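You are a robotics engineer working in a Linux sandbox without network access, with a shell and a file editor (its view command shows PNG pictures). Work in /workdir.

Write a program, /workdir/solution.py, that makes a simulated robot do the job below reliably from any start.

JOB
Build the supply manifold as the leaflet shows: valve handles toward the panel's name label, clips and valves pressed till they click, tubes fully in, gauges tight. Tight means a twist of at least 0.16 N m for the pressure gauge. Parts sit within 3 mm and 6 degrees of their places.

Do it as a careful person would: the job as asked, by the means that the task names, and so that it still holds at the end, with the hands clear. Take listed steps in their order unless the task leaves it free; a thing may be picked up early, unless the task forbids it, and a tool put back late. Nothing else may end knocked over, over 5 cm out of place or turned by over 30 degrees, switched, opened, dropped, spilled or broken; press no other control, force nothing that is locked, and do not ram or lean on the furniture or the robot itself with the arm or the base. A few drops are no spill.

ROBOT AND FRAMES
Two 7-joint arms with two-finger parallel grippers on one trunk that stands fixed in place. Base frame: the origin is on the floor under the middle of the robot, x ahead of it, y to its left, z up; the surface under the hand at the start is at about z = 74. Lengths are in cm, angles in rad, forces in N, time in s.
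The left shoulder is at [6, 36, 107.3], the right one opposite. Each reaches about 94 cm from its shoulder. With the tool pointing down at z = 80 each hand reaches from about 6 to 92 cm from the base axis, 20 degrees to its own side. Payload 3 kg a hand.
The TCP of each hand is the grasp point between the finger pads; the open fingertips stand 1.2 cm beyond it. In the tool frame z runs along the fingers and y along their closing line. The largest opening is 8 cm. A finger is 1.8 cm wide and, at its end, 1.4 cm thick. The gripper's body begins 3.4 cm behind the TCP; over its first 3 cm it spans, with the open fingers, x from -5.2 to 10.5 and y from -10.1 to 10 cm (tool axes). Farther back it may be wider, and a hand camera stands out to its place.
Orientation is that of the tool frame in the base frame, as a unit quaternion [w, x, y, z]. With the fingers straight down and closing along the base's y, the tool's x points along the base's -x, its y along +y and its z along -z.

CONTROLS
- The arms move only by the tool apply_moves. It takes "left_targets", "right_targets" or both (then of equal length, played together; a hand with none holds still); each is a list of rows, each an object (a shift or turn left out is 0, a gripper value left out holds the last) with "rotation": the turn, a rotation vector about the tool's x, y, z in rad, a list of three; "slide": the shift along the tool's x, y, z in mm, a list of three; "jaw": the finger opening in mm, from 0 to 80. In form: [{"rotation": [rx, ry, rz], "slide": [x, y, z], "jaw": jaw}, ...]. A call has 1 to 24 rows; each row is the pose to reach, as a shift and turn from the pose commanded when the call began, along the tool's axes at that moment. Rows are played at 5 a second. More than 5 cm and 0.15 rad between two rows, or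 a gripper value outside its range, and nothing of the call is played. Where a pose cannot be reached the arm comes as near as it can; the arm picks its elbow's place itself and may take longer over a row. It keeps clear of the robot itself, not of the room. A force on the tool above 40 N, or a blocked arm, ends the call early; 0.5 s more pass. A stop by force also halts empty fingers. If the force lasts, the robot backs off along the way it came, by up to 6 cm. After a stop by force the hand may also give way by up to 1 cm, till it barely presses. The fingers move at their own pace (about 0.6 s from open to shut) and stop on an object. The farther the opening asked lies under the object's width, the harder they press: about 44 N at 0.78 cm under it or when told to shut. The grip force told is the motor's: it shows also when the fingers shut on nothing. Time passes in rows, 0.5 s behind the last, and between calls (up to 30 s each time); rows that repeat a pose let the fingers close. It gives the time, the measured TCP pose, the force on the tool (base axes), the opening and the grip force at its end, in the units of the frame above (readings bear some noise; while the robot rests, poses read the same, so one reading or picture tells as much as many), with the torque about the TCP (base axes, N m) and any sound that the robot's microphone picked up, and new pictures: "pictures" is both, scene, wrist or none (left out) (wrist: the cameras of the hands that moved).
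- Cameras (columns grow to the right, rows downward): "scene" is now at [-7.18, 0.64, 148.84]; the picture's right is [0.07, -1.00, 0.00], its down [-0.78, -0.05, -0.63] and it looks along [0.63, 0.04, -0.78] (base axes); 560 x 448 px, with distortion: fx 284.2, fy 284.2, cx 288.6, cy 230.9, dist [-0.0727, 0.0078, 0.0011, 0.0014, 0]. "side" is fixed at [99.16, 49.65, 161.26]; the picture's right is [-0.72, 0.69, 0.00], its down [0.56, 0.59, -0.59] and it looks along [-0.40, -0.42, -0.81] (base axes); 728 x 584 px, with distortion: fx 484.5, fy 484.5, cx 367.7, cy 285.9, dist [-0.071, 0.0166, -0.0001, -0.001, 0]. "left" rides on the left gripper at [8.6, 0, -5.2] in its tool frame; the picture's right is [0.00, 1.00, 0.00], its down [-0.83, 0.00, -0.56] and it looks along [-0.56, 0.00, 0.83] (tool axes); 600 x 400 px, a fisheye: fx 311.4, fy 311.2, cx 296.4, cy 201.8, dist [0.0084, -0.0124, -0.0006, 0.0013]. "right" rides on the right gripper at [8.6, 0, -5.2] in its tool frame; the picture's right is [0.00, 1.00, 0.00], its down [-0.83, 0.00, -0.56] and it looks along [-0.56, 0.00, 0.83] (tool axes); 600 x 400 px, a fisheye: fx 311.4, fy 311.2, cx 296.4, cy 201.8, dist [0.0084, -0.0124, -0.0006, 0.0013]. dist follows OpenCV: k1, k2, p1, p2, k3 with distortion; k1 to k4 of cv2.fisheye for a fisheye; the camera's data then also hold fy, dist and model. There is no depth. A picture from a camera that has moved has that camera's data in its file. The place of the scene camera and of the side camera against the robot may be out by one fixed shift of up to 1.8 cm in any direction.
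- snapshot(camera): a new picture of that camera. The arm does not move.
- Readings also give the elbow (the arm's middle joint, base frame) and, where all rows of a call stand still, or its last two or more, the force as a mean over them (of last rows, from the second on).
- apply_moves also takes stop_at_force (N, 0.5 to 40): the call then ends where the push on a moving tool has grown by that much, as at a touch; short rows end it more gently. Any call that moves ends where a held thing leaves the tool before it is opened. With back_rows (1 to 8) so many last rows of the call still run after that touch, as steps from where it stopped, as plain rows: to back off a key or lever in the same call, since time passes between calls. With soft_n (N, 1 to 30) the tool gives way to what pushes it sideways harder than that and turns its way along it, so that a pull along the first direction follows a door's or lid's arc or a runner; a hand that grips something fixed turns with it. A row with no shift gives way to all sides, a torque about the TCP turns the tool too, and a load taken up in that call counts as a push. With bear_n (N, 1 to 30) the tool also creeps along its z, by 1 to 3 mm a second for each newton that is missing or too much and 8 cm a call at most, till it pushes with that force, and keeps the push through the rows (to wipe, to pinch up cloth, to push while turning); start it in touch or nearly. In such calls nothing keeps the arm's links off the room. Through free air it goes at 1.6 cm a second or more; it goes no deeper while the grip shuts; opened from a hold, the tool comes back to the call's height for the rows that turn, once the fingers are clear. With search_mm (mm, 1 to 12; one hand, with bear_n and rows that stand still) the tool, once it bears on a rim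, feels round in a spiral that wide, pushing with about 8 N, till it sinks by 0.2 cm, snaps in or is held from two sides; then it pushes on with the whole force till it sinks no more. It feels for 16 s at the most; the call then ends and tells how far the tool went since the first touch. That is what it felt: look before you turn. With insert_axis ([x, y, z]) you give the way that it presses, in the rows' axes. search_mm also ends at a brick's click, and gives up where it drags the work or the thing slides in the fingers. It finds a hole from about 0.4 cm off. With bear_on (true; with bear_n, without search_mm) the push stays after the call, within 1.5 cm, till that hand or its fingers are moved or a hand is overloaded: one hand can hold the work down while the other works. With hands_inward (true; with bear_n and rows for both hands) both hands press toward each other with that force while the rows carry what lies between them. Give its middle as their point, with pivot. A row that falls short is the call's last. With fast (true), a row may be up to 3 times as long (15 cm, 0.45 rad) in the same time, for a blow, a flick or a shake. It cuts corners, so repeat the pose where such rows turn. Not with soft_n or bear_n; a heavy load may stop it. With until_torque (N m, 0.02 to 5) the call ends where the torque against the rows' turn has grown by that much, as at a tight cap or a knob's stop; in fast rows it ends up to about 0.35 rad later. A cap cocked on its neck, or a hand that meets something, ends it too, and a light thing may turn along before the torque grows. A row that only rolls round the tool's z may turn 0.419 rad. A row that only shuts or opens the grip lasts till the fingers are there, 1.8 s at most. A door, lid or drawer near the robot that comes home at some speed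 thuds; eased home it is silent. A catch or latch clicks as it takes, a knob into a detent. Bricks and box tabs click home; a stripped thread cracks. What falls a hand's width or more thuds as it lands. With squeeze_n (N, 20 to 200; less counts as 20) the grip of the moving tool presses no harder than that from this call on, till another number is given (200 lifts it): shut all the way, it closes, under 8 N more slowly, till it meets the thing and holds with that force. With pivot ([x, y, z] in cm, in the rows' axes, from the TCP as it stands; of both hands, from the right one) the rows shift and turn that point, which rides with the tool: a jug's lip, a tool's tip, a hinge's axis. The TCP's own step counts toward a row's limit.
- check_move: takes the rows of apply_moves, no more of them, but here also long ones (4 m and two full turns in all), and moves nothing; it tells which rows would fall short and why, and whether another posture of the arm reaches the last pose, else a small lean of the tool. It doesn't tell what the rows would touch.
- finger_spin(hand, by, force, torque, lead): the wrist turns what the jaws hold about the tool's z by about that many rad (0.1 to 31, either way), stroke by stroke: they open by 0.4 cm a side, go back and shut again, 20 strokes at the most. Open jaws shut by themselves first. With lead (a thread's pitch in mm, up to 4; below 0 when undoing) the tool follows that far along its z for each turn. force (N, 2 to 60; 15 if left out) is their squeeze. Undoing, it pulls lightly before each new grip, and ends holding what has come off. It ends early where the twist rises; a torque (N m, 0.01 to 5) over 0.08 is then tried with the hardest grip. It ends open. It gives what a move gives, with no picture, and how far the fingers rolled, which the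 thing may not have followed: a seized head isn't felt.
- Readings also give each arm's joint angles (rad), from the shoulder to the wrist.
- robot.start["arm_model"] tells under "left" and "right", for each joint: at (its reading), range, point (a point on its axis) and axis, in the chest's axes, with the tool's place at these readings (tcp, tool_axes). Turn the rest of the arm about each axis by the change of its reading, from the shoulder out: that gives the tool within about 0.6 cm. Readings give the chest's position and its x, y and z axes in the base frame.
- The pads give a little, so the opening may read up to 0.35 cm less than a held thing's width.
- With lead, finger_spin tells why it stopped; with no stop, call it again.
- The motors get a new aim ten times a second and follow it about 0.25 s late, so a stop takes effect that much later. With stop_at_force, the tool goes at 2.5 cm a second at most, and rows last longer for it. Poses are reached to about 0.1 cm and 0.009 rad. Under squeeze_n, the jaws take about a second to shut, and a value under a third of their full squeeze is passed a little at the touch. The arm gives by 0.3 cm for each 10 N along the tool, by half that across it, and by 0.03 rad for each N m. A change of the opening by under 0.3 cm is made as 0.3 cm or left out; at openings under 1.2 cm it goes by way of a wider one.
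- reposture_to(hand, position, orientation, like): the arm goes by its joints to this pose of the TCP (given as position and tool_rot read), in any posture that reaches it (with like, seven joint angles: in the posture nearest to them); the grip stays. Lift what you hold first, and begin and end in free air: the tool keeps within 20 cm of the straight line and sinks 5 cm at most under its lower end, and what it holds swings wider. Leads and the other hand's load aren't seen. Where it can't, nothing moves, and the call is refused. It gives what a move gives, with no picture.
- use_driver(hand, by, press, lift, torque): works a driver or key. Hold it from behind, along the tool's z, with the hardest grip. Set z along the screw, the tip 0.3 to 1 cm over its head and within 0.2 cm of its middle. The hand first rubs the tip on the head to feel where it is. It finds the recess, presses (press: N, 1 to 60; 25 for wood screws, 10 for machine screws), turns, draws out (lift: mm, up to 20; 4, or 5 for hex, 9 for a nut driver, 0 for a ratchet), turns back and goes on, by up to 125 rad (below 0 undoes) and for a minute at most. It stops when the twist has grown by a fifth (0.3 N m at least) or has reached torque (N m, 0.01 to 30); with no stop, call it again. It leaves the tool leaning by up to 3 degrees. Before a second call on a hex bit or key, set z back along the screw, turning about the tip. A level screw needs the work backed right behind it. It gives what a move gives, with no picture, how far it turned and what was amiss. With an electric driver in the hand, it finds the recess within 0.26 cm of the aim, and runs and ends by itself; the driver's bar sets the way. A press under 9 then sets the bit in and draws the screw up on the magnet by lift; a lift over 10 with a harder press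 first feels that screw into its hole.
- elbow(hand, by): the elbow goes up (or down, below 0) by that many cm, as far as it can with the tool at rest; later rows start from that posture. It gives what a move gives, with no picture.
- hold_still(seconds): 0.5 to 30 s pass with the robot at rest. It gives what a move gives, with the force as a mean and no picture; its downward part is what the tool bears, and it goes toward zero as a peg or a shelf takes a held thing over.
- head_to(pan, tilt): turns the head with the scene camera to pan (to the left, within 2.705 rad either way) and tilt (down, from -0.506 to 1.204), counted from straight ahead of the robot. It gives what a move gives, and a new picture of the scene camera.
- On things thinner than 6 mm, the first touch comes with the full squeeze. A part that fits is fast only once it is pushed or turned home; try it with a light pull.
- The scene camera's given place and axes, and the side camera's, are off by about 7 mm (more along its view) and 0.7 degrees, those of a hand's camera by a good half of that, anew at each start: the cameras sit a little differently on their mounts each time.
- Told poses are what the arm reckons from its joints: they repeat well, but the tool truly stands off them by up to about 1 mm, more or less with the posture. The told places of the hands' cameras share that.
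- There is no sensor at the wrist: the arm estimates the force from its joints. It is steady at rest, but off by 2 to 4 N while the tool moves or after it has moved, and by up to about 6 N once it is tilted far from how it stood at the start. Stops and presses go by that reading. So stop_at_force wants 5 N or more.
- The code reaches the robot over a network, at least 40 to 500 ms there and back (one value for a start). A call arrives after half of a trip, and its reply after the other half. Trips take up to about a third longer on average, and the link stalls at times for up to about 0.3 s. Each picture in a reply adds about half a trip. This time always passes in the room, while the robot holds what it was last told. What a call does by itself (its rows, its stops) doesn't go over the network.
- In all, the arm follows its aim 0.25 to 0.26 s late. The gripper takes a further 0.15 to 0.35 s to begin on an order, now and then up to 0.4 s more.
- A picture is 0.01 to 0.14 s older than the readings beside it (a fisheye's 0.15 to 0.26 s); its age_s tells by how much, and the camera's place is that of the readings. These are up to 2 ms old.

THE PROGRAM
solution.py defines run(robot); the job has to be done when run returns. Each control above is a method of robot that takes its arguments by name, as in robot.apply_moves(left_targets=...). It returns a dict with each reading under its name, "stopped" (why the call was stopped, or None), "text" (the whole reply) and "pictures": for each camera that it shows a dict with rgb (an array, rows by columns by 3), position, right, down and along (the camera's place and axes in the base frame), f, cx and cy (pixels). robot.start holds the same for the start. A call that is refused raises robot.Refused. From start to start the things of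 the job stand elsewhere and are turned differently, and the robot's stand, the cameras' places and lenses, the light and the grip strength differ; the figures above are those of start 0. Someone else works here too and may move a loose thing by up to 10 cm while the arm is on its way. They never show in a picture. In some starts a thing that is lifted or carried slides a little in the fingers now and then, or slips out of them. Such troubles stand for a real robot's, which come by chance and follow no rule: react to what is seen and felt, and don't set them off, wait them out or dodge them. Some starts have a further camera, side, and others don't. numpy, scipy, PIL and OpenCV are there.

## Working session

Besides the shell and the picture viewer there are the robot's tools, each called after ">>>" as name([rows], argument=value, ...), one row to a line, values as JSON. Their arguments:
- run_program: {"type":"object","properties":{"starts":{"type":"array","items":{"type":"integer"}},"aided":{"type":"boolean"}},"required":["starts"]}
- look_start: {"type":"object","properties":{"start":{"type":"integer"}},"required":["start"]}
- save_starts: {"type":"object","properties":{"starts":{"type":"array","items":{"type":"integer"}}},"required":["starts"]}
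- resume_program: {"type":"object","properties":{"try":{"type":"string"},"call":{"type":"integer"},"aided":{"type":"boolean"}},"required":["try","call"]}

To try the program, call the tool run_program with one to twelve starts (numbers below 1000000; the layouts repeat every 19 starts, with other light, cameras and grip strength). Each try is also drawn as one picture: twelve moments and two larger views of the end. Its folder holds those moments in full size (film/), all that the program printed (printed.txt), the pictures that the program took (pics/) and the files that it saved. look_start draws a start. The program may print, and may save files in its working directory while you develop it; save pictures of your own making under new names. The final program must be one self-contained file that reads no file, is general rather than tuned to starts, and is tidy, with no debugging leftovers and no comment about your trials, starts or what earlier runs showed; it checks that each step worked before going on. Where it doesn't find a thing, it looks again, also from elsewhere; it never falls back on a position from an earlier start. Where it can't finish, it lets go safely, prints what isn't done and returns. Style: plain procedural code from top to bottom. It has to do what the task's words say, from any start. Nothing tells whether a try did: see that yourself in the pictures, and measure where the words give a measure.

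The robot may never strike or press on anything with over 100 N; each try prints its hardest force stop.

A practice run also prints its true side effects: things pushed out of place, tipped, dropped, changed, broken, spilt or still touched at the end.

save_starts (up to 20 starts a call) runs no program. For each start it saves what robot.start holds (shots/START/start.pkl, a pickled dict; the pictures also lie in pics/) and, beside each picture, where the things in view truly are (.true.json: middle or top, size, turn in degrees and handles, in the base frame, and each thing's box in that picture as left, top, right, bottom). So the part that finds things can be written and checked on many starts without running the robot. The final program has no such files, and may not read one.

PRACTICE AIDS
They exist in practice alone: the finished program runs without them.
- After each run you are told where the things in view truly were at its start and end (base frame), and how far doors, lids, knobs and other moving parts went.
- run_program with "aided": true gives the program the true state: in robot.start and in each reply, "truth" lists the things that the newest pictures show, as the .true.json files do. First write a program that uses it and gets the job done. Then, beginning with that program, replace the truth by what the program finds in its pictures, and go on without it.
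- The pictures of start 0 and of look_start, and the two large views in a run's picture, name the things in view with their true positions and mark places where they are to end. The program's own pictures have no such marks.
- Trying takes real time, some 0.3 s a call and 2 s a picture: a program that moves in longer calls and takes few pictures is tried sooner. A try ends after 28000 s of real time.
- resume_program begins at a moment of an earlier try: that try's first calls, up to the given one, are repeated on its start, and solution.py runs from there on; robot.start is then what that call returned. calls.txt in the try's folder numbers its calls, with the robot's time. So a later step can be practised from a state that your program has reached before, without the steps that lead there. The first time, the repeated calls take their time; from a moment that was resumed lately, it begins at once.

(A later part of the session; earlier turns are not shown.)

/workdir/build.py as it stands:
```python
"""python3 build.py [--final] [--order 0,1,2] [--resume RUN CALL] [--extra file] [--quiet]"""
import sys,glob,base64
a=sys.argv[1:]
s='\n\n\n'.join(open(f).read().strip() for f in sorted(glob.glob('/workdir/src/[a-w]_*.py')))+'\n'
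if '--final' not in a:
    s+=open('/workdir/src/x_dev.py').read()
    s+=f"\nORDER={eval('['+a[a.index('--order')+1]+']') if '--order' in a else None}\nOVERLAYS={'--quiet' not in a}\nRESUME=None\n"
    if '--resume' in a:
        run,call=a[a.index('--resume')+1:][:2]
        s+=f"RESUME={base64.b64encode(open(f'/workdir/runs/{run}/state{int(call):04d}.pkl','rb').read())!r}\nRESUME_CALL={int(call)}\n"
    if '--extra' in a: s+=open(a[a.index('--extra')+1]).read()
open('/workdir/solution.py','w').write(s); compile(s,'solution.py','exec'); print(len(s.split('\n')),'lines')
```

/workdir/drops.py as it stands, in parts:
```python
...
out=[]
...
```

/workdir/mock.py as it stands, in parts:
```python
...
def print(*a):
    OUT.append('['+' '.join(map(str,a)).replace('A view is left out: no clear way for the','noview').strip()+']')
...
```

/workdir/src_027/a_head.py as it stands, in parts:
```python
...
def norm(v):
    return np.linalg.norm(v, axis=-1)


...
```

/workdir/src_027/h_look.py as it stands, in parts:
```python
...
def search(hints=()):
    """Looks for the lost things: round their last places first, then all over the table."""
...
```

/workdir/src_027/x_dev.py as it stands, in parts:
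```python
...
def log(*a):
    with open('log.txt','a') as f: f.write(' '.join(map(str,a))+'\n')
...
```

>>> run_program(starts=[514,516,519,521,522,523,526,527,528,529,530,531], aided=true)

```text
start 514: the program ran to its end; ended at 1214 s after 718 calls; force stops 0; side effects: none; picture: runs/027_start514/film.png
truly, at the start (base frame, cm): manifold panel middle [56.9, -2.8, 77.4], turned 5.0 degrees; red ended header middle [55.3, 42.8, 77.5], turned 148.0 degrees; red tube middle [46.3, 29.8, 78.6], turned -104.0 degrees; red tube middle [53.1, 28.2, 78.6], turned -104.0 degrees; red tube middle [59.9, 26.6, 78.6], turned -104.0 degrees; blue ended header middle [54.1, -42.9, 77.5], turned -8.0 degrees; blue tube middle [45.4, -28.8, 78.6], turned -98.0 degrees; blue tube middle [52.4, -29.7, 78.6], turned -98.0 degrees; blue tube middle [59.3, -30.7, 78.6], turned -98.0 degrees; red handled valve middle [42.2, 36.5, 75.4], turned -116.0 degrees; red handled valve middle [43.9, 21.8, 75.8], turned -87.0 degrees; red handled valve middle [57.2, 20.6, 76.1], turned 1.0 degrees; pressure gauge middle [63.0, 30.6, 77.0], turned 76.0 degrees; bracket clip middle [72.3, 30.4, 75.5], turned -147.0 degrees; bracket clip middle [64.3, 19.4, 75.5], turned -27.0 degrees; blue handled valve middle [49.6, -23.1, 76.1], turned -20.0 degrees
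truly, at the end (base frame, cm): manifold panel middle [56.9, -2.8, 77.4], turned 5.0 degrees; red ended header middle [56.5, 2.1, 79.5], turned 5.0 degrees; red tube middle [46.3, 29.8, 78.6], turned -104.0 degrees; red tube middle [53.1, 28.2, 78.6], turned -104.0 degrees; red tube middle [59.9, 26.6, 78.6], turned -104.0 degrees; blue ended header middle [57.3, -6.7, 79.4], turned 5.0 degrees; blue tube middle [45.4, -28.8, 78.6], turned -98.0 degrees; blue tube middle [52.4, -29.7, 78.6], turned -98.0 degrees; blue tube middle [59.3, -30.7, 78.6], turned -98.0 degrees; red handled valve middle [42.2, 36.5, 75.4], turned -70.0 degrees; red handled valve middle [43.9, 21.8, 75.8], turned -87.0 degrees; red handled valve middle [57.2, 20.6, 76.1], turned 1.0 degrees; pressure gauge middle [63.0, 30.6, 77.0], turned 76.0 degrees; bracket clip middle [68.6, 3.2, 80.4], turned -175.0 degrees; bracket clip middle [44.3, 1.0, 80.4], turned -175.0 degrees; blue handled valve middle [49.6, -23.1, 76.1], turned -20.0 degrees
Setback: the clip does not click, so it has to be turned over
Setback: the clip does not sit as it should
Setback: the right hand did not get to its aim (stopped in row 7 (right hand): the held thing left the tool; the commanded pose is now the measured one)
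Setback: a clip is no longer where it was
Setback: a clip is no longer where it was
Setback: the right fingers did not close on the clip as they should
Setback: the right hand did not get to its aim (stopped in row 10 (right hand): the force on the tool changed by as much as was asked; the commanded pose now lies on the row's line, as far along as the tool got)
Setback: a clip is no longer where it was
Setback: a clip is no longer where it was
Setback: a clip is no longer where it was
Setback: a clip is no longer where it was
Setback: a clip is no longer where it was
Setback: a clip is no longer where it was
Setback: the right fingers did not close on the clip as they should
Not mounted: clip, gauge, gauge, red valve, red valve, red valve, red tube, red tube, red tube, blue valve, blue valve, blue valve, blue tube, blue tube, blue tube
clock 1213.7 cpu 156 MB 383

start 516: the program ran to its end; ended at 2244 s after 910 calls; force stops 0; side effects: none; picture: runs/027_start516/film.png
truly, at the start (base frame, cm): manifold panel middle [58.1, 3.0, 77.4], turned -90.0 degrees; red ended header middle [59.7, 47.3, 77.5], turned 8.0 degrees; red tube middle [46.2, 34.7, 78.6], turned -94.0 degrees; red tube middle [53.2, 34.2, 78.6], turned -94.0 degrees; red tube middle [60.2, 33.7, 78.6], turned -94.0 degrees; blue ended header middle [57.0, -36.8, 77.5], turned 0.0 degrees; blue tube middle [46.5, -24.0, 78.6], turned -90.0 degrees; blue tube middle [53.5, -24.0, 78.6], turned -90.0 degrees; blue tube middle [60.5, -24.0, 78.6], turned -90.0 degrees; red handled valve middle [40.7, 34.7, 75.4], turned 16.0 degrees; red handled valve middle [53.0, 40.2, 77.8], turned -94.0 degrees; red handled valve middle [60.0, 39.7, 77.8], turned -94.0 degrees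; pressure gauge middle [71.7, 38.1, 77.0], turned 85.0 degrees; bracket clip middle [46.5, 26.0, 75.3], turned 144.0 degrees; bracket clip middle [68.5, 30.1, 75.5], turned 120.0 degrees; blue handled valve middle [42.4, -30.8, 76.1], turned -72.0 degrees
truly, at the end (base frame, cm): manifold panel middle [58.0, 2.9, 77.4], turned -90.0 degrees; red ended header middle [62.9, 2.8, 79.4], turned -91.0 degrees; red tube middle [63.0, 11.2, 88.0], turned 6.0 degrees; red tube middle [63.0, 5.8, 88.0], turned -90.0 degrees; red tube middle [62.9, 0.4, 88.0], turned -120.0 degrees; blue ended header middle [54.1, 2.9, 79.4], turned -90.0 degrees; blue tube middle [54.2, 11.4, 88.0], turned -17.0 degrees; blue tube middle [54.1, 5.9, 88.0], turned -161.0 degrees; blue tube middle [54.1, 0.5, 88.0], turned -68.0 degrees; red handled valve middle [62.4, 11.2, 83.2], turned -91.0 degrees; red handled valve middle [62.3, 5.8, 83.2], turned -91.0 degrees; red handled valve middle [62.3, 0.4, 83.2], turned -91.0 degrees; pressure gauge middle [54.1, -5.1, 82.3], turned 118.0 degrees; bracket clip middle [54.1, -9.2, 80.4], turned 90.0 degrees; bracket clip middle [63.1, 15.1, 80.4], turned 89.0 degrees; blue handled valve middle [53.6, 11.3, 83.3], turned -89.0 degrees
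Setback: the left hand did not get to its aim (stopped in row 6 (left hand): the held thing left the tool; the commanded pose is now the measured one)
Setback: the right hand did not get to its aim (stopped in row 12 (right hand): the held thing left the tool; the commanded pose is now the measured one)
Setback: the left hand did not get to its aim (stopped in row 8 (left hand): the held thing left the tool; the commanded pose is now the measured one)
The manifold is built.
clock 2243.5 cpu 226 MB 385

start 519: the program ran to its end; ended at 2240 s after 976 calls; force stops 1, the hardest at 40 N; side effects: none; picture: runs/027_start519/film.png
truly, at the start (base frame, cm): manifold panel middle [51.9, 9.8, 77.4], turned 166.0 degrees; red ended header middle [51.6, 51.4, 77.5], turned -2.0 degrees; red tube middle [40.6, 39.1, 78.6], turned -92.0 degrees; red tube middle [47.6, 38.8, 78.6], turned -92.0 degrees; red tube middle [54.6, 38.5, 78.6], turned -92.0 degrees; blue ended header middle [51.8, -32.3, 77.5], turned 1.0 degrees; blue tube middle [41.1, -19.6, 78.6], turned -89.0 degrees; blue tube middle [48.1, -19.5, 78.6], turned -89.0 degrees; blue tube middle [55.1, -19.4, 78.6], turned -89.0 degrees; red handled valve middle [33.9, 45.0, 75.2], turned -173.0 degrees; red handled valve middle [33.9, 38.8, 75.5], turned 156.0 degrees; red handled valve middle [51.8, 44.4, 76.1], turned 30.0 degrees; pressure gauge middle [63.8, 45.2, 77.0], turned 33.0 degrees; bracket clip middle [43.9, 33.7, 75.5], turned -92.0 degrees; bracket clip middle [56.2, 33.2, 75.5], turned 148.0 degrees; blue handled valve middle [59.3, -25.1, 76.1], turned -76.0 degrees
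truly, at the end (base frame, cm): manifold panel middle [51.9, 9.8, 77.4], turned 166.0 degrees; red ended header middle [50.5, 5.0, 79.4], turned 166.0 degrees; red tube middle [53.4, 4.2, 88.0], turned -80.0 degrees; red tube middle [58.7, 2.9, 88.0], turned -85.0 degrees; red tube middle [48.2, 5.6, 88.0], turned 75.0 degrees; blue ended header middle [52.7, 13.4, 79.4], turned 166.0 degrees; blue tube middle [50.3, 14.1, 88.0], turned -71.0 degrees; blue tube middle [55.6, 12.7, 88.0], turned -158.0 degrees; blue tube middle [60.8, 11.4, 88.0], turned -74.0 degrees; red handled valve middle [58.9, 3.6, 83.3], turned 166.0 degrees; red handled valve middle [53.6, 4.9, 83.2], turned 166.0 degrees; red handled valve middle [48.4, 6.2, 83.2], turned 166.0 degrees; pressure gauge middle [42.8, 6.9, 82.3], turned -73.0 degrees; bracket clip middle [38.8, 8.0, 80.4], turned -14.0 degrees; bracket clip middle [62.4, 1.9, 80.4], turned 165.0 degrees; blue handled valve middle [50.5, 14.7, 83.3], turned 166.0 degrees
Setback: the left hand did not get to its aim (stopped in row 4 (left hand): the held thing left the tool; the commanded pose is now the measured one)
Setback: the left hand did not get to its aim (stopped in row 12 (left hand): the force on the tool changed by as much as was asked; the commanded pose now lies on the row's line, as far along as the tool got)
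Setback: the left hand did not get to its aim (stopped in row 7 (left hand): the held thing left the tool; the commanded pose is now the measured one)
Setback: the left hand did not get to its aim (it fell short)
Setback: the right hand did not get to its aim (stopped in row 16 (right hand): the held thing left the tool; the commanded pose is now the measured one)
The manifold is built.
clock 2239.7 cpu 262 MB 406

start 521: the program ran to its end; ended at 2088 s after 1068 calls; force stops 0; side effects: none; picture: runs/027_start521/film.png
truly, at the start (base frame, cm): manifold panel middle [57.3, -7.1, 77.4], turned 1.0 degrees; red ended header middle [52.8, 28.6, 77.5], turned -9.0 degrees; red tube middle [45.5, 17.3, 78.6], turned -97.0 degrees; red tube middle [52.5, 16.5, 78.6], turned -97.0 degrees; red tube middle [59.4, 15.6, 78.6], turned -97.0 degrees; blue ended header middle [57.0, -51.8, 77.5], turned 0.0 degrees; blue tube middle [46.5, -39.0, 78.6], turned -90.0 degrees; blue tube middle [53.5, -39.0, 78.6], turned -90.0 degrees; blue tube middle [60.5, -39.0, 78.6], turned -90.0 degrees; red handled valve middle [41.7, 12.0, 76.1], turned 163.0 degrees; red handled valve middle [52.5, 22.5, 77.8], turned -97.0 degrees; red handled valve middle [59.5, 21.7, 77.8], turned -97.0 degrees; pressure gauge middle [65.5, 21.5, 77.0], turned -102.0 degrees; bracket clip middle [52.5, 6.5, 74.9], turned 86.0 degrees; bracket clip middle [65.7, 11.3, 75.5], turned 27.0 degrees; blue handled valve middle [40.9, -40.6, 75.4], turned -3.0 degrees
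truly, at the end (base frame, cm): manifold panel middle [57.3, -7.1, 77.4], turned 1.0 degrees; red ended header middle [57.1, -2.1, 79.4], turned 1.0 degrees; red tube middle [48.7, -2.3, 88.0], turned -88.0 degrees; red tube middle [59.5, -2.0, 88.0], turned 60.0 degrees; red tube middle [54.1, -2.2, 88.0], turned 122.0 degrees; blue ended header middle [57.3, -11.0, 79.4], turned 1.0 degrees; blue tube middle [78.6, 5.2, 74.8], turned -47.0 degrees; blue tube middle [54.2, -11.1, 88.0], turned 144.0 degrees; blue tube middle [59.6, -10.9, 88.0], turned -9.0 degrees; red handled valve middle [48.7, -2.9, 83.2], turned 1.0 degrees; red handled valve middle [54.1, -2.8, 83.3], turned 1.0 degrees; red handled valve middle [59.5, -2.7, 83.2], turned 1.0 degrees; pressure gauge middle [65.3, -10.8, 82.3], turned 156.0 degrees; bracket clip middle [69.6, -10.7, 80.4], turned 1.0 degrees; bracket clip middle [45.0, -2.4, 80.4], turned -178.0 degrees; blue handled valve middle [48.9, -11.7, 83.3], turned 0.0 degrees
Setback: the right hand did not get to its aim (stopped in row 6 (right hand): the held thing left the tool; the commanded pose is now the measured one)
Setback: the right hand did not get to its aim (stopped in row 7 (right hand): the held thing left the tool; the commanded pose is now the measured one)
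Setback: the right hand did not get to its aim (stopped in row 6 (right hand): the held thing left the tool; the commanded pose is now the measured one)
Setback: no clear way for the left hand
Setback: the right hand did not get to its aim (stopped in row 10 (right hand): the force on the tool changed by as much as was asked; the commanded pose now lies on the row's line, as far along as the tool got)
Setback: the right hand did not get to its aim (stopped in row 3 (right hand): the held thing left the tool; the commanded pose is now the measured one)
Setback: the left hand did not get to its aim (stopped in row 12 (left hand): the held thing left the tool; the commanded pose is now the measured one)
Setback: found no tube that can be taken
Setback: found no tube that can be taken
Setback: found no tube that can be taken
Setback: found no tube that can be taken
Setback: found no tube that can be taken
Not mounted: blue tube
clock 2087.7 cpu 279 MB 383

start 522: the program ran to its end; ended at 2557 s after 1382 calls; force stops 0; side effects: pm cold tube on the floor; picture: runs/027_start522/film.png
truly, at the start (base frame, cm): manifold panel middle [68.5, -12.5, 77.4], turned -89.0 degrees; red ended header middle [69.1, 29.2, 77.5], turned -1.0 degrees; red tube middle [58.3, 16.7, 78.6], turned -91.0 degrees; red tube middle [65.3, 16.5, 78.6], turned -91.0 degrees; red tube middle [72.3, 16.3, 78.6], turned -91.0 degrees; blue ended header middle [67.0, -51.8, 77.5], turned 0.0 degrees; blue tube middle [56.5, -39.0, 78.6], turned -90.0 degrees; blue tube middle [63.5, -39.0, 78.6], turned -90.0 degrees; blue tube middle [70.5, -39.0, 78.6], turned -90.0 degrees; red handled valve middle [51.5, 16.2, 75.2], turned 173.0 degrees; red handled valve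 middle [64.8, 22.5, 77.8], turned -91.0 degrees; red handled valve middle [75.4, 22.6, 76.2], turned 161.0 degrees; pressure gauge middle [81.3, 15.6, 77.0], turned 155.0 degrees; bracket clip middle [64.9, 9.4, 75.5], turned 162.0 degrees; bracket clip middle [75.0, 7.3, 75.0], turned 88.0 degrees; blue handled valve middle [50.2, -45.9, 75.6], turned -124.0 degrees
truly, at the end (base frame, cm): manifold panel middle [68.2, -12.5, 77.4], turned -89.0 degrees; red ended header middle [73.2, -12.5, 79.4], turned -89.0 degrees; red tube middle [73.3, -14.9, 88.0], turned -68.0 degrees; red tube middle [73.2, -9.5, 88.0], turned 169.0 degrees; red tube middle [73.1, -4.1, 88.0], turned -40.0 degrees; blue ended header middle [64.4, -12.7, 79.4], turned -89.0 degrees; blue tube middle [64.4, -15.1, 88.0], turned 111.0 degrees; blue tube middle [44.0, 48.2, 0.8], turned 128.0 degrees; blue tube middle [64.3, -9.6, 88.0], turned -89.0 degrees; red handled valve middle [72.5, -4.1, 83.2], turned -90.0 degrees; red handled valve middle [72.6, -14.9, 83.2], turned -89.0 degrees; red handled valve middle [72.6, -9.5, 83.2], turned -89.0 degrees; pressure gauge middle [73.4, -20.5, 82.3], turned -133.0 degrees; bracket clip middle [73.4, -24.6, 80.4], turned 91.0 degrees; bracket clip middle [73.0, -0.2, 80.4], turned 92.0 degrees; blue handled valve middle [63.8, -15.1, 83.3], turned -89.0 degrees
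Setback: the valve does not click, so it has to be turned over
Setback: no clear way for the right hand
Setback: no clear way for the right hand
Setback: found no tube that can be taken
Setback: found no tube that can be taken
Setback: found no tube that can be taken
Setback: found no tube that can be taken
Setback: found no tube that can be taken
Not mounted: blue tube
clock 2556.8 cpu 249 MB 399

start 523: the program ran to its end; ended at 1891 s after 960 calls; force stops 0; side effects: none; picture: runs/027_start523/film.png
truly, at the start (base frame, cm): manifold panel middle [56.4, 1.7, 77.4], turned 173.0 degrees; red ended header middle [56.0, 40.0, 77.5], turned 2.0 degrees; red tube middle [45.9, 26.9, 78.6], turned -88.0 degrees; red tube middle [52.9, 27.1, 78.6], turned -88.0 degrees; red tube middle [59.9, 27.3, 78.6], turned -88.0 degrees; blue ended header middle [57.0, -41.8, 77.5], turned 0.0 degrees; blue tube middle [46.5, -29.0, 78.6], turned -90.0 degrees; blue tube middle [53.5, -29.0, 78.6], turned -90.0 degrees; blue tube middle [60.5, -29.0, 78.6], turned -90.0 degrees; red handled valve middle [64.2, 18.5, 75.8], turned -101.0 degrees; red handled valve middle [61.9, 33.3, 76.3], turned 122.0 degrees; red handled valve middle [62.7, 45.9, 75.2], turned 82.0 degrees; pressure gauge middle [67.1, 26.6, 77.0], turned 83.0 degrees; bracket clip middle [53.0, 18.2, 75.3], turned 126.0 degrees; bracket clip middle [73.4, 30.8, 74.6], turned 9.0 degrees; blue handled valve middle [60.7, -24.6, 76.1], turned -57.0 degrees
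truly, at the end (base frame, cm): manifold panel middle [56.4, 1.7, 77.4], turned 173.0 degrees; red ended header middle [55.7, -3.3, 79.4], turned 173.0 degrees; red tube middle [64.0, -4.3, 88.0], turned -179.0 degrees; red tube middle [58.7, -3.6, 88.0], turned 36.0 degrees; red tube middle [53.3, -3.0, 88.0], turned -47.0 degrees; blue ended header middle [56.8, 5.5, 79.4], turned 173.0 degrees; blue tube middle [59.6, 5.0, 88.0], turned -62.0 degrees; blue tube middle [54.2, -10.4, 74.8], turned 115.0 degrees; blue tube middle [54.4, 5.8, 88.0], turned -45.0 degrees; red handled valve middle [53.4, -2.3, 83.2], turned 174.0 degrees; red handled valve middle [64.1, -3.7, 83.3], turned 173.0 degrees; red handled valve middle [58.7, -3.0, 83.2], turned 173.0 degrees; pressure gauge middle [47.7, -2.3, 82.3], turned 69.0 degrees; bracket clip middle [69.0, 4.0, 80.4], turned 173.0 degrees; bracket clip middle [67.9, -4.7, 80.4], turned -7.0 degrees; blue handled valve middle [54.5, 6.4, 83.3], turned 174.0 degrees
Setback: the right hand did not get to its aim (stopped in row 7 (right hand): the held thing left the tool; the commanded pose is now the measured one)
Setback: the clip lies out of the left hand's reach
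Setback: the right hand did not get to its aim (stopped in row 9 (right hand): the held thing left the tool; the commanded pose is now the measured one)
Setback: the right hand did not get to its aim (stopped in row 10 (right hand): the force on the tool changed by as much as was asked; the commanded pose now lies on the row's line, as far along as the tool got)
Setback: found no tube that can be taken
Setback: found no tube that can be taken
Setback: found no tube that can be taken
Setback: found no tube that can be taken
Setback: found no tube that can be taken
Not mounted: blue tube
clock 1891.3 cpu 219 MB 407

start 526: the program ran to its end; ended at 1826 s after 911 calls; force stops 0; side effects: none; picture: runs/027_start526/film.png
truly, at the start (base frame, cm): manifold panel middle [65.7, 7.6, 77.4], turned 179.0 degrees; red ended header middle [73.5, 47.7, 77.5], turned -4.0 degrees; red tube middle [56.5, 32.0, 78.6], turned -90.0 degrees; red tube middle [63.5, 32.0, 78.6], turned -90.0 degrees; red tube middle [70.5, 32.0, 78.6], turned -90.0 degrees; blue ended header middle [63.1, -40.0, 77.5], turned 161.0 degrees; blue tube middle [55.4, -26.4, 78.6], turned -88.0 degrees; blue tube middle [62.4, -26.1, 78.6], turned -88.0 degrees; blue tube middle [69.4, -25.8, 78.6], turned -88.0 degrees; red handled valve middle [83.8, 39.4, 75.5], turned -1.0 degrees; red handled valve middle [77.1, 32.2, 76.1], turned -30.0 degrees; red handled valve middle [69.2, 37.3, 76.3], turned -114.0 degrees; pressure gauge middle [85.3, 15.1, 76.1], turned 18.0 degrees; bracket clip middle [63.7, 23.4, 75.3], turned -71.0 degrees; bracket clip middle [50.6, 34.9, 75.1], turned 148.0 degrees; blue handled valve middle [55.1, -32.5, 77.8], turned -88.0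 degrees
truly, at the end (base frame, cm): manifold panel middle [65.7, 7.6, 77.4], turned 179.0 degrees; red ended header middle [65.6, 2.6, 79.4], turned 179.0 degrees; red tube middle [74.0, 2.4, 88.0], turned 27.0 degrees; red tube middle [68.6, 2.5, 88.0], turned -41.0 degrees; red tube middle [63.2, 2.7, 88.0], turned 160.0 degrees; blue ended header middle [65.7, 11.4, 79.4], turned 179.0 degrees; blue tube middle [74.1, 11.2, 88.0], turned -10.0 degrees; blue tube middle [68.7, 11.3, 88.0], turned -143.0 degrees; blue tube middle [63.3, 11.4, 88.0], turned -38.0 degrees; red handled valve middle [74.0, 3.1, 83.2], turned 179.0 degrees; red handled valve middle [63.2, 3.3, 83.3], turned 180.0 degrees; red handled valve middle [68.6, 3.2, 83.2], turned 179.0 degrees; pressure gauge middle [57.6, 2.8, 82.3], turned 108.0 degrees; bracket clip middle [78.0, 11.1, 80.4], turned 178.0 degrees; bracket clip middle [53.6, 11.7, 80.4], turned 178.0 degrees; blue handled valve middle [74.1, 11.9, 83.3], turned 179.0 degrees
Setback: the left hand did not get to its aim (stopped in row 9 (left hand): the held thing left the tool; the commanded pose is now the measured one)
Setback: a gauge is no longer where it was
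Setback: the right hand did not get to its aim (stopped in row 7 (right hand): the held thing left the tool; the commanded pose is now the measured one)
The manifold is built.
clock 1825.4 cpu 173 MB 395

start 527: the program ran to its end; ended at 1775 s after 837 calls; force stops 0; side effects: none; picture: runs/027_start527/film.png
truly, at the start (base frame, cm): manifold panel middle [61.7, -6.7, 77.4], turned 4.0 degrees; red ended header middle [60.1, 28.8, 77.5], turned 2.0 degrees; red tube middle [50.0, 15.6, 78.6], turned -88.0 degrees; red tube middle [57.0, 15.8, 78.6], turned -88.0 degrees; red tube middle [64.0, 16.1, 78.6], turned -88.0 degrees; blue ended header middle [62.0, -51.8, 77.5], turned 0.0 degrees; blue tube middle [51.5, -39.0, 78.6], turned -90.0 degrees; blue tube middle [58.5, -39.0, 78.6], turned -90.0 degrees; blue tube middle [65.5, -39.0, 78.6], turned -90.0 degrees; red handled valve middle [45.3, 20.7, 76.1], turned -101.0 degrees; red handled valve middle [56.1, 21.8, 77.8], turned -88.0 degrees; red handled valve middle [69.3, 12.5, 76.1], turned 151.0 degrees; pressure gauge middle [47.8, 8.4, 77.0], turned 142.0 degrees; bracket clip middle [75.2, 10.2, 75.5], turned -12.0 degrees; bracket clip middle [61.1, 8.4, 75.5], turned -129.0 degrees; blue handled valve middle [65.4, -32.2, 76.1], turned 36.0 degrees
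truly, at the end (base frame, cm): manifold panel middle [61.7, -6.7, 77.4], turned 4.0 degrees; red ended header middle [61.3, -1.8, 79.4], turned 4.0 degrees; red tube middle [52.9, -2.4, 88.0], turned -141.0 degrees; red tube middle [58.3, -2.0, 88.0], turned 149.0 degrees; red tube middle [63.7, -1.6, 88.0], turned 120.0 degrees; blue ended header middle [61.9, -10.5, 79.4], turned 4.0 degrees; blue tube middle [53.4, -11.1, 88.0], turned 25.0 degrees; blue tube middle [58.9, -10.8, 88.0], turned 71.0 degrees; blue tube middle [64.2, -10.4, 88.0], turned -41.0 degrees; red handled valve middle [58.4, -2.7, 83.2], turned 4.0 degrees; red handled valve middle [63.8, -2.3, 83.2], turned 4.0 degrees; red handled valve middle [53.0, -3.0, 83.2], turned 4.0 degrees; pressure gauge middle [69.9, -10.0, 82.3], turned 99.0 degrees; bracket clip middle [74.2, -9.7, 80.4], turned 4.0 degrees; bracket clip middle [49.8, -11.4, 80.4], turned -175.0 degrees; blue handled valve middle [58.9, -11.4, 83.3], turned 4.0 degrees
Setback: the right hand did not get to its aim (stopped in row 3 (right hand): the held thing left the tool; the commanded pose is now the measured one)
Setback: the valve does not click, so it has to be turned over
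The manifold is built.
clock 1775.0 cpu 162 MB 399

start 528: the program ran to its end; ended at 1263 s after 584 calls; force stops 1, the hardest at 40 N; side effects: none; picture: runs/027_start528/film.png
truly, at the start (base frame, cm): manifold panel middle [51.2, -13.2, 77.4], turned 175.0 degrees; red ended header middle [53.3, 36.9, 77.5], turned -9.0 degrees; red tube middle [40.8, 26.0, 78.6], turned -99.0 degrees; red tube middle [47.7, 24.9, 78.6], turned -99.0 degrees; red tube middle [54.7, 23.7, 78.6], turned -99.0 degrees; blue ended header middle [52.6, -48.4, 77.5], turned 1.0 degrees; blue tube middle [41.9, -35.7, 78.6], turned -89.0 degrees; blue tube middle [48.9, -35.6, 78.6], turned -89.0 degrees; blue tube middle [55.9, -35.5, 78.6], turned -89.0 degrees; red handled valve middle [39.6, 32.5, 76.3], turned -55.0 degrees; red handled valve middle [37.4, 21.5, 76.1], turned -160.0 degrees; red handled valve middle [67.7, 25.5, 75.4], turned 176.0 degrees; pressure gauge middle [63.4, 19.0, 77.0], turned 12.0 degrees; bracket clip middle [45.7, 19.5, 75.5], turned -145.0 degrees; bracket clip middle [60.9, 28.3, 75.5], turned 1.0 degrees; blue handled valve middle [36.8, -41.6, 75.4], turned -4.0 degrees
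truly, at the end (base frame, cm): manifold panel middle [51.2, -13.2, 77.4], turned 175.0 degrees; red ended header middle [50.6, -18.2, 79.4], turned 175.0 degrees; red tube middle [40.8, 26.0, 78.6], turned -100.0 degrees; red tube middle [47.7, 24.9, 78.6], turned -99.0 degrees; red tube middle [56.6, 5.5, 77.8], turned 172.0 degrees; blue ended header middle [51.5, -9.4, 79.4], turned 175.0 degrees; blue tube middle [41.9, -35.7, 78.6], turned -89.0 degrees; blue tube middle [48.9, -35.6, 78.6], turned -89.0 degrees; blue tube middle [55.9, -35.5, 78.6], turned -89.0 degrees; red handled valve middle [48.3, -17.3, 83.4], turned 175.0 degrees; red handled valve middle [70.2, -6.0, 75.7], turned 1.0 degrees; red handled valve middle [53.7, -17.8, 83.3], turned 175.0 degrees; pressure gauge middle [42.7, -17.5, 82.3], turned 12.0 degrees; bracket clip middle [39.3, -8.4, 80.4], turned 175.0 degrees; bracket clip middle [38.6, -17.1, 80.4], turned 175.0 degrees; blue handled valve middle [36.8, -41.6, 75.4], turned 5.0 degrees
Setback: the right hand did not get to its aim (stopped in row 6 (right hand): the held thing left the tool; the commanded pose is now the measured one)
Setback: the right hand did not get to its aim (stopped in row 4 (right hand): the held thing left the tool; the commanded pose is now the measured one)
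Setback: found no valve that can be taken
Setback: found no valve that can be taken
Setback: found no valve that can be taken
Setback: found no valve that can be taken
Setback: found no valve that can be taken
Not mounted: red valve, red tube, red tube, red tube, blue valve, blue valve, blue valve, blue tube, blue tube, blue tube
clock 1263.1 cpu 148 MB 391

start 529: the program ran to its end; ended at 1719 s after 883 calls; force stops 0; side effects: none; picture: runs/027_start529/film.png
truly, at the start (base frame, cm): manifold panel middle [66.5, 9.6, 77.4], turned -92.0 degrees; red ended header middle [60.5, 54.3, 77.4], turned 172.0 degrees; red tube middle [51.8, 37.4, 78.6], turned -89.0 degrees; red tube middle [58.8, 37.5, 78.6], turned -89.0 degrees; red tube middle [65.8, 37.6, 78.6], turned -89.0 degrees; blue ended header middle [55.6, -35.3, 77.5], turned 172.0 degrees; blue tube middle [51.2, -19.6, 78.6], turned -87.0 degrees; blue tube middle [58.2, -19.2, 78.6], turned -87.0 degrees; blue tube middle [65.2, -18.8, 78.6], turned -87.0 degrees; red handled valve middle [68.1, 46.4, 76.1], turned -86.0 degrees; red handled valve middle [76.3, 37.9, 76.1], turned 174.0 degrees; red handled valve middle [47.4, 38.0, 76.1], turned -102.0 degrees; pressure gauge middle [76.1, 44.9, 77.0], turned 62.0 degrees; bracket clip middle [49.5, 27.9, 74.6], turned 79.0 degrees; bracket clip middle [69.2, 30.2, 75.5], turned 75.0 degrees; blue handled valve middle [56.0, -26.7, 76.1], turned -132.0 degrees
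truly, at the end (base frame, cm): manifold panel middle [66.5, 9.6, 77.4], turned -92.0 degrees; red ended header middle [71.4, 9.4, 79.4], turned -92.0 degrees; red tube middle [71.7, 17.9, 88.0], turned -85.0 degrees; red tube middle [71.5, 12.5, 88.0], turned -48.0 degrees; red tube middle [71.3, 7.0, 88.0], turned 125.0 degrees; blue ended header middle [62.7, 9.7, 79.4], turned -92.0 degrees; blue tube middle [62.8, 12.7, 88.0], turned -39.0 degrees; blue tube middle [63.0, 18.1, 88.0], turned -174.0 degrees; blue tube middle [62.6, 7.2, 88.0], turned -52.0 degrees; red handled valve middle [70.7, 7.0, 83.2], turned -92.0 degrees; red handled valve middle [71.1, 17.8, 83.2], turned -91.0 degrees; red handled valve middle [70.9, 12.4, 83.2], turned -92.0 degrees; pressure gauge middle [71.2, 1.4, 82.3], turned 66.0 degrees; bracket clip middle [63.1, 21.9, 80.4], turned 88.0 degrees; bracket clip middle [71.9, 21.6, 80.4], turned 88.0 degrees; blue handled valve middle [62.3, 18.1, 83.3], turned -92.0 degrees
Setback: a gauge is no longer where it was
Setback: the tube did not go in
Setback: the right hand did not get to its aim (stopped in row 2 (right hand): the force on the tool changed by as much as was asked; the commanded pose now lies on the row's line, as far along as the tool got)
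The manifold is built.
clock 1718.8 cpu 174 MB 406

start 530: the program ran to its end; ended at 1676 s after 872 calls; force stops 0; side effects: none; picture: runs/027_start530/film.png
truly, at the start (base frame, cm): manifold panel middle [49.0, 2.7, 77.4], turned -89.0 degrees; red ended header middle [47.7, 46.3, 77.5], turned 175.0 degrees; red tube middle [37.8, 37.0, 78.6], turned -95.0 degrees; red tube middle [44.8, 36.4, 78.6], turned -95.0 degrees; red tube middle [51.7, 35.8, 78.6], turned -95.0 degrees; blue ended header middle [46.3, -39.7, 77.5], turned -3.0 degrees; blue tube middle [36.5, -26.3, 78.6], turned -93.0 degrees; blue tube middle [43.5, -26.7, 78.6], turned -93.0 degrees; blue tube middle [50.5, -27.1, 78.6], turned -93.0 degrees; red handled valve middle [48.3, 53.4, 75.4], turned -83.0 degrees; red handled valve middle [47.6, 41.5, 76.3], turned 179.0 degrees; red handled valve middle [33.8, 37.1, 76.1], turned 64.0 degrees; pressure gauge middle [59.2, 36.4, 77.0], turned -78.0 degrees; bracket clip middle [43.2, 28.6, 75.5], turned 102.0 degrees; bracket clip middle [56.6, 29.9, 75.5], turned -59.0 degrees; blue handled valve middle [31.0, -24.5, 75.4], turned -9.0 degrees
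truly, at the end (base frame, cm): manifold panel middle [49.0, 2.7, 77.4], turned -89.0 degrees; red ended header middle [53.9, 2.7, 79.4], turned -89.0 degrees; red tube middle [53.8, 11.1, 88.0], turned -27.0 degrees; red tube middle [53.8, 5.7, 88.0], turned -48.0 degrees; red tube middle [53.9, 0.3, 88.0], turned -58.0 degrees; blue ended header middle [45.1, 2.6, 79.4], turned -89.0 degrees; blue tube middle [45.1, 5.6, 88.0], turned 60.0 degrees; blue tube middle [44.9, 11.0, 88.0], turned 19.0 degrees; blue tube middle [45.1, 0.2, 88.0], turned -55.0 degrees; red handled valve middle [53.1, 11.1, 83.2], turned -90.0 degrees; red handled valve middle [53.3, 0.3, 83.2], turned -89.0 degrees; red handled valve middle [53.2, 5.7, 83.3], turned -89.0 degrees; pressure gauge middle [45.2, -5.4, 82.3], turned 132.0 degrees; bracket clip middle [53.8, 15.0, 80.4], turned 91.0 degrees; bracket clip middle [54.1, -9.4, 80.4], turned -89.0 degrees; blue handled valve middle [44.3, 11.0, 83.3], turned -89.0 degrees
Setback: the valve does not click, so it has to be turned over
The manifold is built.
clock 1676.1 cpu 182 MB 396

start 531: the program ran to its end; ended at 2488 s after 1167 calls; force stops 0; side effects: none; picture: runs/027_start531/film.png
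truly, at the start (base frame, cm): manifold panel middle [56.1, -1.0, 77.4], turned -8.0 degrees; red ended header middle [56.9, 47.1, 77.3], turned -12.0 degrees; red tube middle [48.2, 30.3, 78.6], turned -94.0 degrees; red tube middle [55.2, 29.8, 78.6], turned -94.0 degrees; red tube middle [62.1, 29.3, 78.6], turned -94.0 degrees; blue ended header middle [55.8, -39.8, 77.5], turned -2.0 degrees; blue tube middle [45.7, -26.7, 78.6], turned -92.0 degrees; blue tube middle [52.7, -26.9, 78.6], turned -92.0 degrees; blue tube middle [59.7, -27.1, 78.6], turned -92.0 degrees; red handled valve middle [53.7, 37.9, 76.3], turned -75.0 degrees; red handled valve middle [54.8, 24.4, 76.1], turned -50.0 degrees; red handled valve middle [62.0, 35.3, 77.8], turned -94.0 degrees; pressure gauge middle [70.0, 33.2, 77.0], turned -94.0 degrees; bracket clip middle [69.4, 22.9, 75.5], turned -84.0 degrees; bracket clip middle [41.8, 30.1, 74.9], turned -178.0 degrees; blue handled valve middle [40.6, -19.1, 75.4], turned -27.0 degrees
truly, at the end (base frame, cm): manifold panel middle [56.0, -1.0, 77.4], turned -8.0 degrees; red ended header middle [56.6, 4.0, 79.4], turned -8.0 degrees; red tube middle [53.6, 4.5, 88.0], turned -69.0 degrees; red tube middle [59.0, 3.7, 88.0], turned 52.0 degrees; red tube middle [48.3, 5.2, 88.0], turned 147.0 degrees; blue ended header middle [55.4, -4.8, 79.4], turned -8.0 degrees; blue tube middle [47.1, -3.7, 88.0], turned -63.0 degrees; blue tube middle [52.5, -4.3, 88.0], turned 148.0 degrees; blue tube middle [57.8, -5.1, 88.0], turned 73.0 degrees; red handled valve middle [53.6, 3.8, 83.2], turned -8.0 degrees; red handled valve middle [58.9, 3.1, 83.2], turned -7.0 degrees; red handled valve middle [48.2, 4.5, 83.2], turned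 -6.0 degrees; pressure gauge middle [64.6, 3.0, 82.3], turned -67.0 degrees; bracket clip middle [43.4, -3.1, 80.4], turned 172.0 degrees; bracket clip middle [67.6, -6.4, 80.4], turned -7.0 degrees; blue handled valve middle [57.7, -5.7, 83.3], turned -8.0 degrees
Setback: a tube is no longer where it was
Setback: a tube is no longer where it was
Setback: the clip does not click, so it has to be turned over
Setback: the left hand did not get to its aim (stopped in row 6 (left hand): the held thing left the tool; the commanded pose is now the measured one)
Setback: the right hand did not get to its aim (stopped in row 4 (right hand): the held thing left the tool; the commanded pose is now the measured one)
Setback: the valve is not gripped in a way that suits its place
Setback: the valve is not gripped in a way that suits its place
Setback: the valve is not gripped in a way that suits its place
Setback: the valve does not click, so it has to be turned over
Setback: the tube did not go in
Setback: the right hand did not get to its aim (stopped in row 6 (right hand): the force on the tool changed by as much as was asked; the commanded pose now lies on the row's line, as far along as the tool got)
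The manifold is built.
clock 2488.3 cpu 309 MB 398
```

```bash
cd /workdir; python3 build.py --final; python3 drops.py '027_*'; cat > slipctx.py <<'E'
import sys,glob,re,numpy as np
for d in sorted(sum((glob.glob('/workdir/runs/'+g) for g in sys.argv[1:]),[])):
    try: L=[l.rstrip() for l in open(d+'/log.txt')]
    except: continue
    picks=sum(l.startswith('plan_step') and 'inf' not in l[:30] for l in L); out=[]
    for i,l in enumerate(L):
        if l.startswith('  #') and 'left the tool' in l:
            j=max(k for k in range(i) if L[k].startswith('plan_step')); kind=L[j].split()[4]
            g=max(k for k in range(i) if L[k].startswith('  #') and ' j0.0 ' in L[k] and ' 5r ' in L[k])
            P=[np.array(eval(re.search(r'p=(\[.*?\])',x).group(1))) for x in L[g:i+1] if x.startswith('  #') and 'p=[' in x and x.split()[3]==l.split()[3]]
            t=float(l.split()[1])-float(L[g].split()[1])
            out.append(f"{kind[0]}{'H' if any(x.startswith('handover') for x in L[j:g]) else ''} {t:.0f}s {np.linalg.norm(P[-1]-P[0]):.0f}cm")
    print(d[-12:],picks,'picks',len(out),'slips:',' | '.join(out))
E
python3 slipctx.py '02[127]_*'
```

```text
2529 lines
clip    hand    6 over,   17 from edge, went [nan nan] =  nan z nan 027_start523
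clip    hand    8 over,   16 from edge, went [-2. -0.] =  2.0 z 2.0 027_start526
clip    hand   11 over,   34 from edge, went [ -2.1 -65.9] = 65.9 z 0.6 027_start514
gauge   hand    7 over,   30 from edge, went [nan nan] =  nan z nan 027_start521
header  hand    7 over,   21 from edge, went [nan nan] =  nan z nan 027_start528
tube    hand   11 over,   17 from edge, went [-5.4 -2.8] =  6.1 z 1.4 027_start521
tube    hand   12 over,   15 from edge, went [-2.  -1.9] =  2.8 z 4.7 027_start519
tube    hand   17 over,   28 from edge, went [-0.9  3.4] =  3.5 z 4.7 027_start519
tube    hand   18 over,   37 from edge, went [2.3 2.6] =  3.5 z 0.7 027_start519
tube    hand   22 over,   34 from edge, went [-15.7   1. ] = 15.7 z 0.8 027_start523
tube    hand   23 over,   35 from edge, went [  6.6 -10. ] = 12.0 z 0.7 027_start521
tube    hand   25 over,   33 from edge, went [-0.7 -3.3] =  3.4 z 1.2 027_start516
valve   hand    5 over,   10 from edge, went [nan nan] =  nan z nan 027_start531
valve   hand    6 over,   17 from edge, went [-2.2  0. ] =  2.2 z 1.3 027_start526
valve   hand    7 over,    9 from edge, went [nan nan] =  nan z nan 027_start516
valve   hand   10 over,   16 from edge, went [nan nan] =  nan z nan 027_start521
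valve   hand   10 over,   16 from edge, went [nan nan] =  nan z nan 027_start521
valve   hand   10 over,   18 from edge, went [nan nan] =  nan z nan 027_start516
valve   hand   15 over,   21 from edge, went [ 1.3 -2.9] =  3.2 z 3.8 027_start527
valve   hand   17 over,   25 from edge, went [-2.3  1.3] =  2.6 z 2.3 027_start531
valve   hand   20 over,   31 from edge, went [ 8.5 -8.6] = 12.1 z 1.3 027_start528
021_start400 28 picks 0 slips: 
021_start402 22 picks 1 slips: c 4s 10cm
021_start405 24 picks 0 slips: 
021_start407 29 picks 0 slips: 
021_start408 30 picks 1 slips: t 8s 16cm
021_start411 23 picks 3 slips: h 13s 10cm | v 5s 12cm | v 6s 16cm
021_start412 23 picks 0 slips: 
021_start413 26 picks 4 slips: h 2s 4cm | h 2s 4cm | v 2s 4cm | t 4s 12cm
021_start414 36 picks 1 slips: v 2s 3cm
021_start415 24 picks 3 slips: v 1s 2cm | v 3s 4cm | t 4s 12cm
021_start416 25 picks 0 slips: 
021_start417 26 picks 0 slips: 
022_start411 28 picks 1 slips: h 3s 4cm
022_start414 27 picks 0 slips: 
022_start437 28 picks 3 slips: v 4s 10cm | v 4s 11cm | t 5s 16cm
022_start439 21 picks 1 slips: v 5s 8cm
022_start441 25 picks 3 slips: v 2s 4cm | v 13s 12cm | t 9s 22cm
022_start442 20 picks 0 slips: 
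022_start444 23 picks 1 slips: v 2s 4cm
022_start447 24 picks 0 slips: 
022_start448 21 picks 0 slips: 
022_start450 23 picks 1 slips: v 5s 12cm
022_start453 21 picks 0 slips: 
022_start455 28 picks 1 slips: v 2s 3cm
027_start514 20 picks 1 slips: c 2s 4cm
027_start516 26 picks 3 slips: v 2s 3cm | t 18s 38cm | v 2s 4cm
027_start519 27 picks 3 slips: t 5s 7cm | t 13s 14cm | t 19s 39cm
027_start521 33 picks 5 slips: g 2s 3cm | v 2s 4cm | v 2s 3cm | t 4s 6cm | t 13s 35cm
027_start522 30 picks 0 slips: 
027_start523 26 picks 2 slips: c 2s 3cm | t 8s 28cm
027_start526 25 picks 2 slips: c 5s 12cm | v 2s 3cm
027_start527 22 picks 1 slips: v 5s 12cm
027_start528 14 picks 2 slips: h 2s 3cm | vH 10s 6cm
027_start529 23 picks 0 slips: 
027_start530 22 picks 0 slips: 
027_start531 31 picks 2 slips: v 5s 13cm | v 1s 2cm
```

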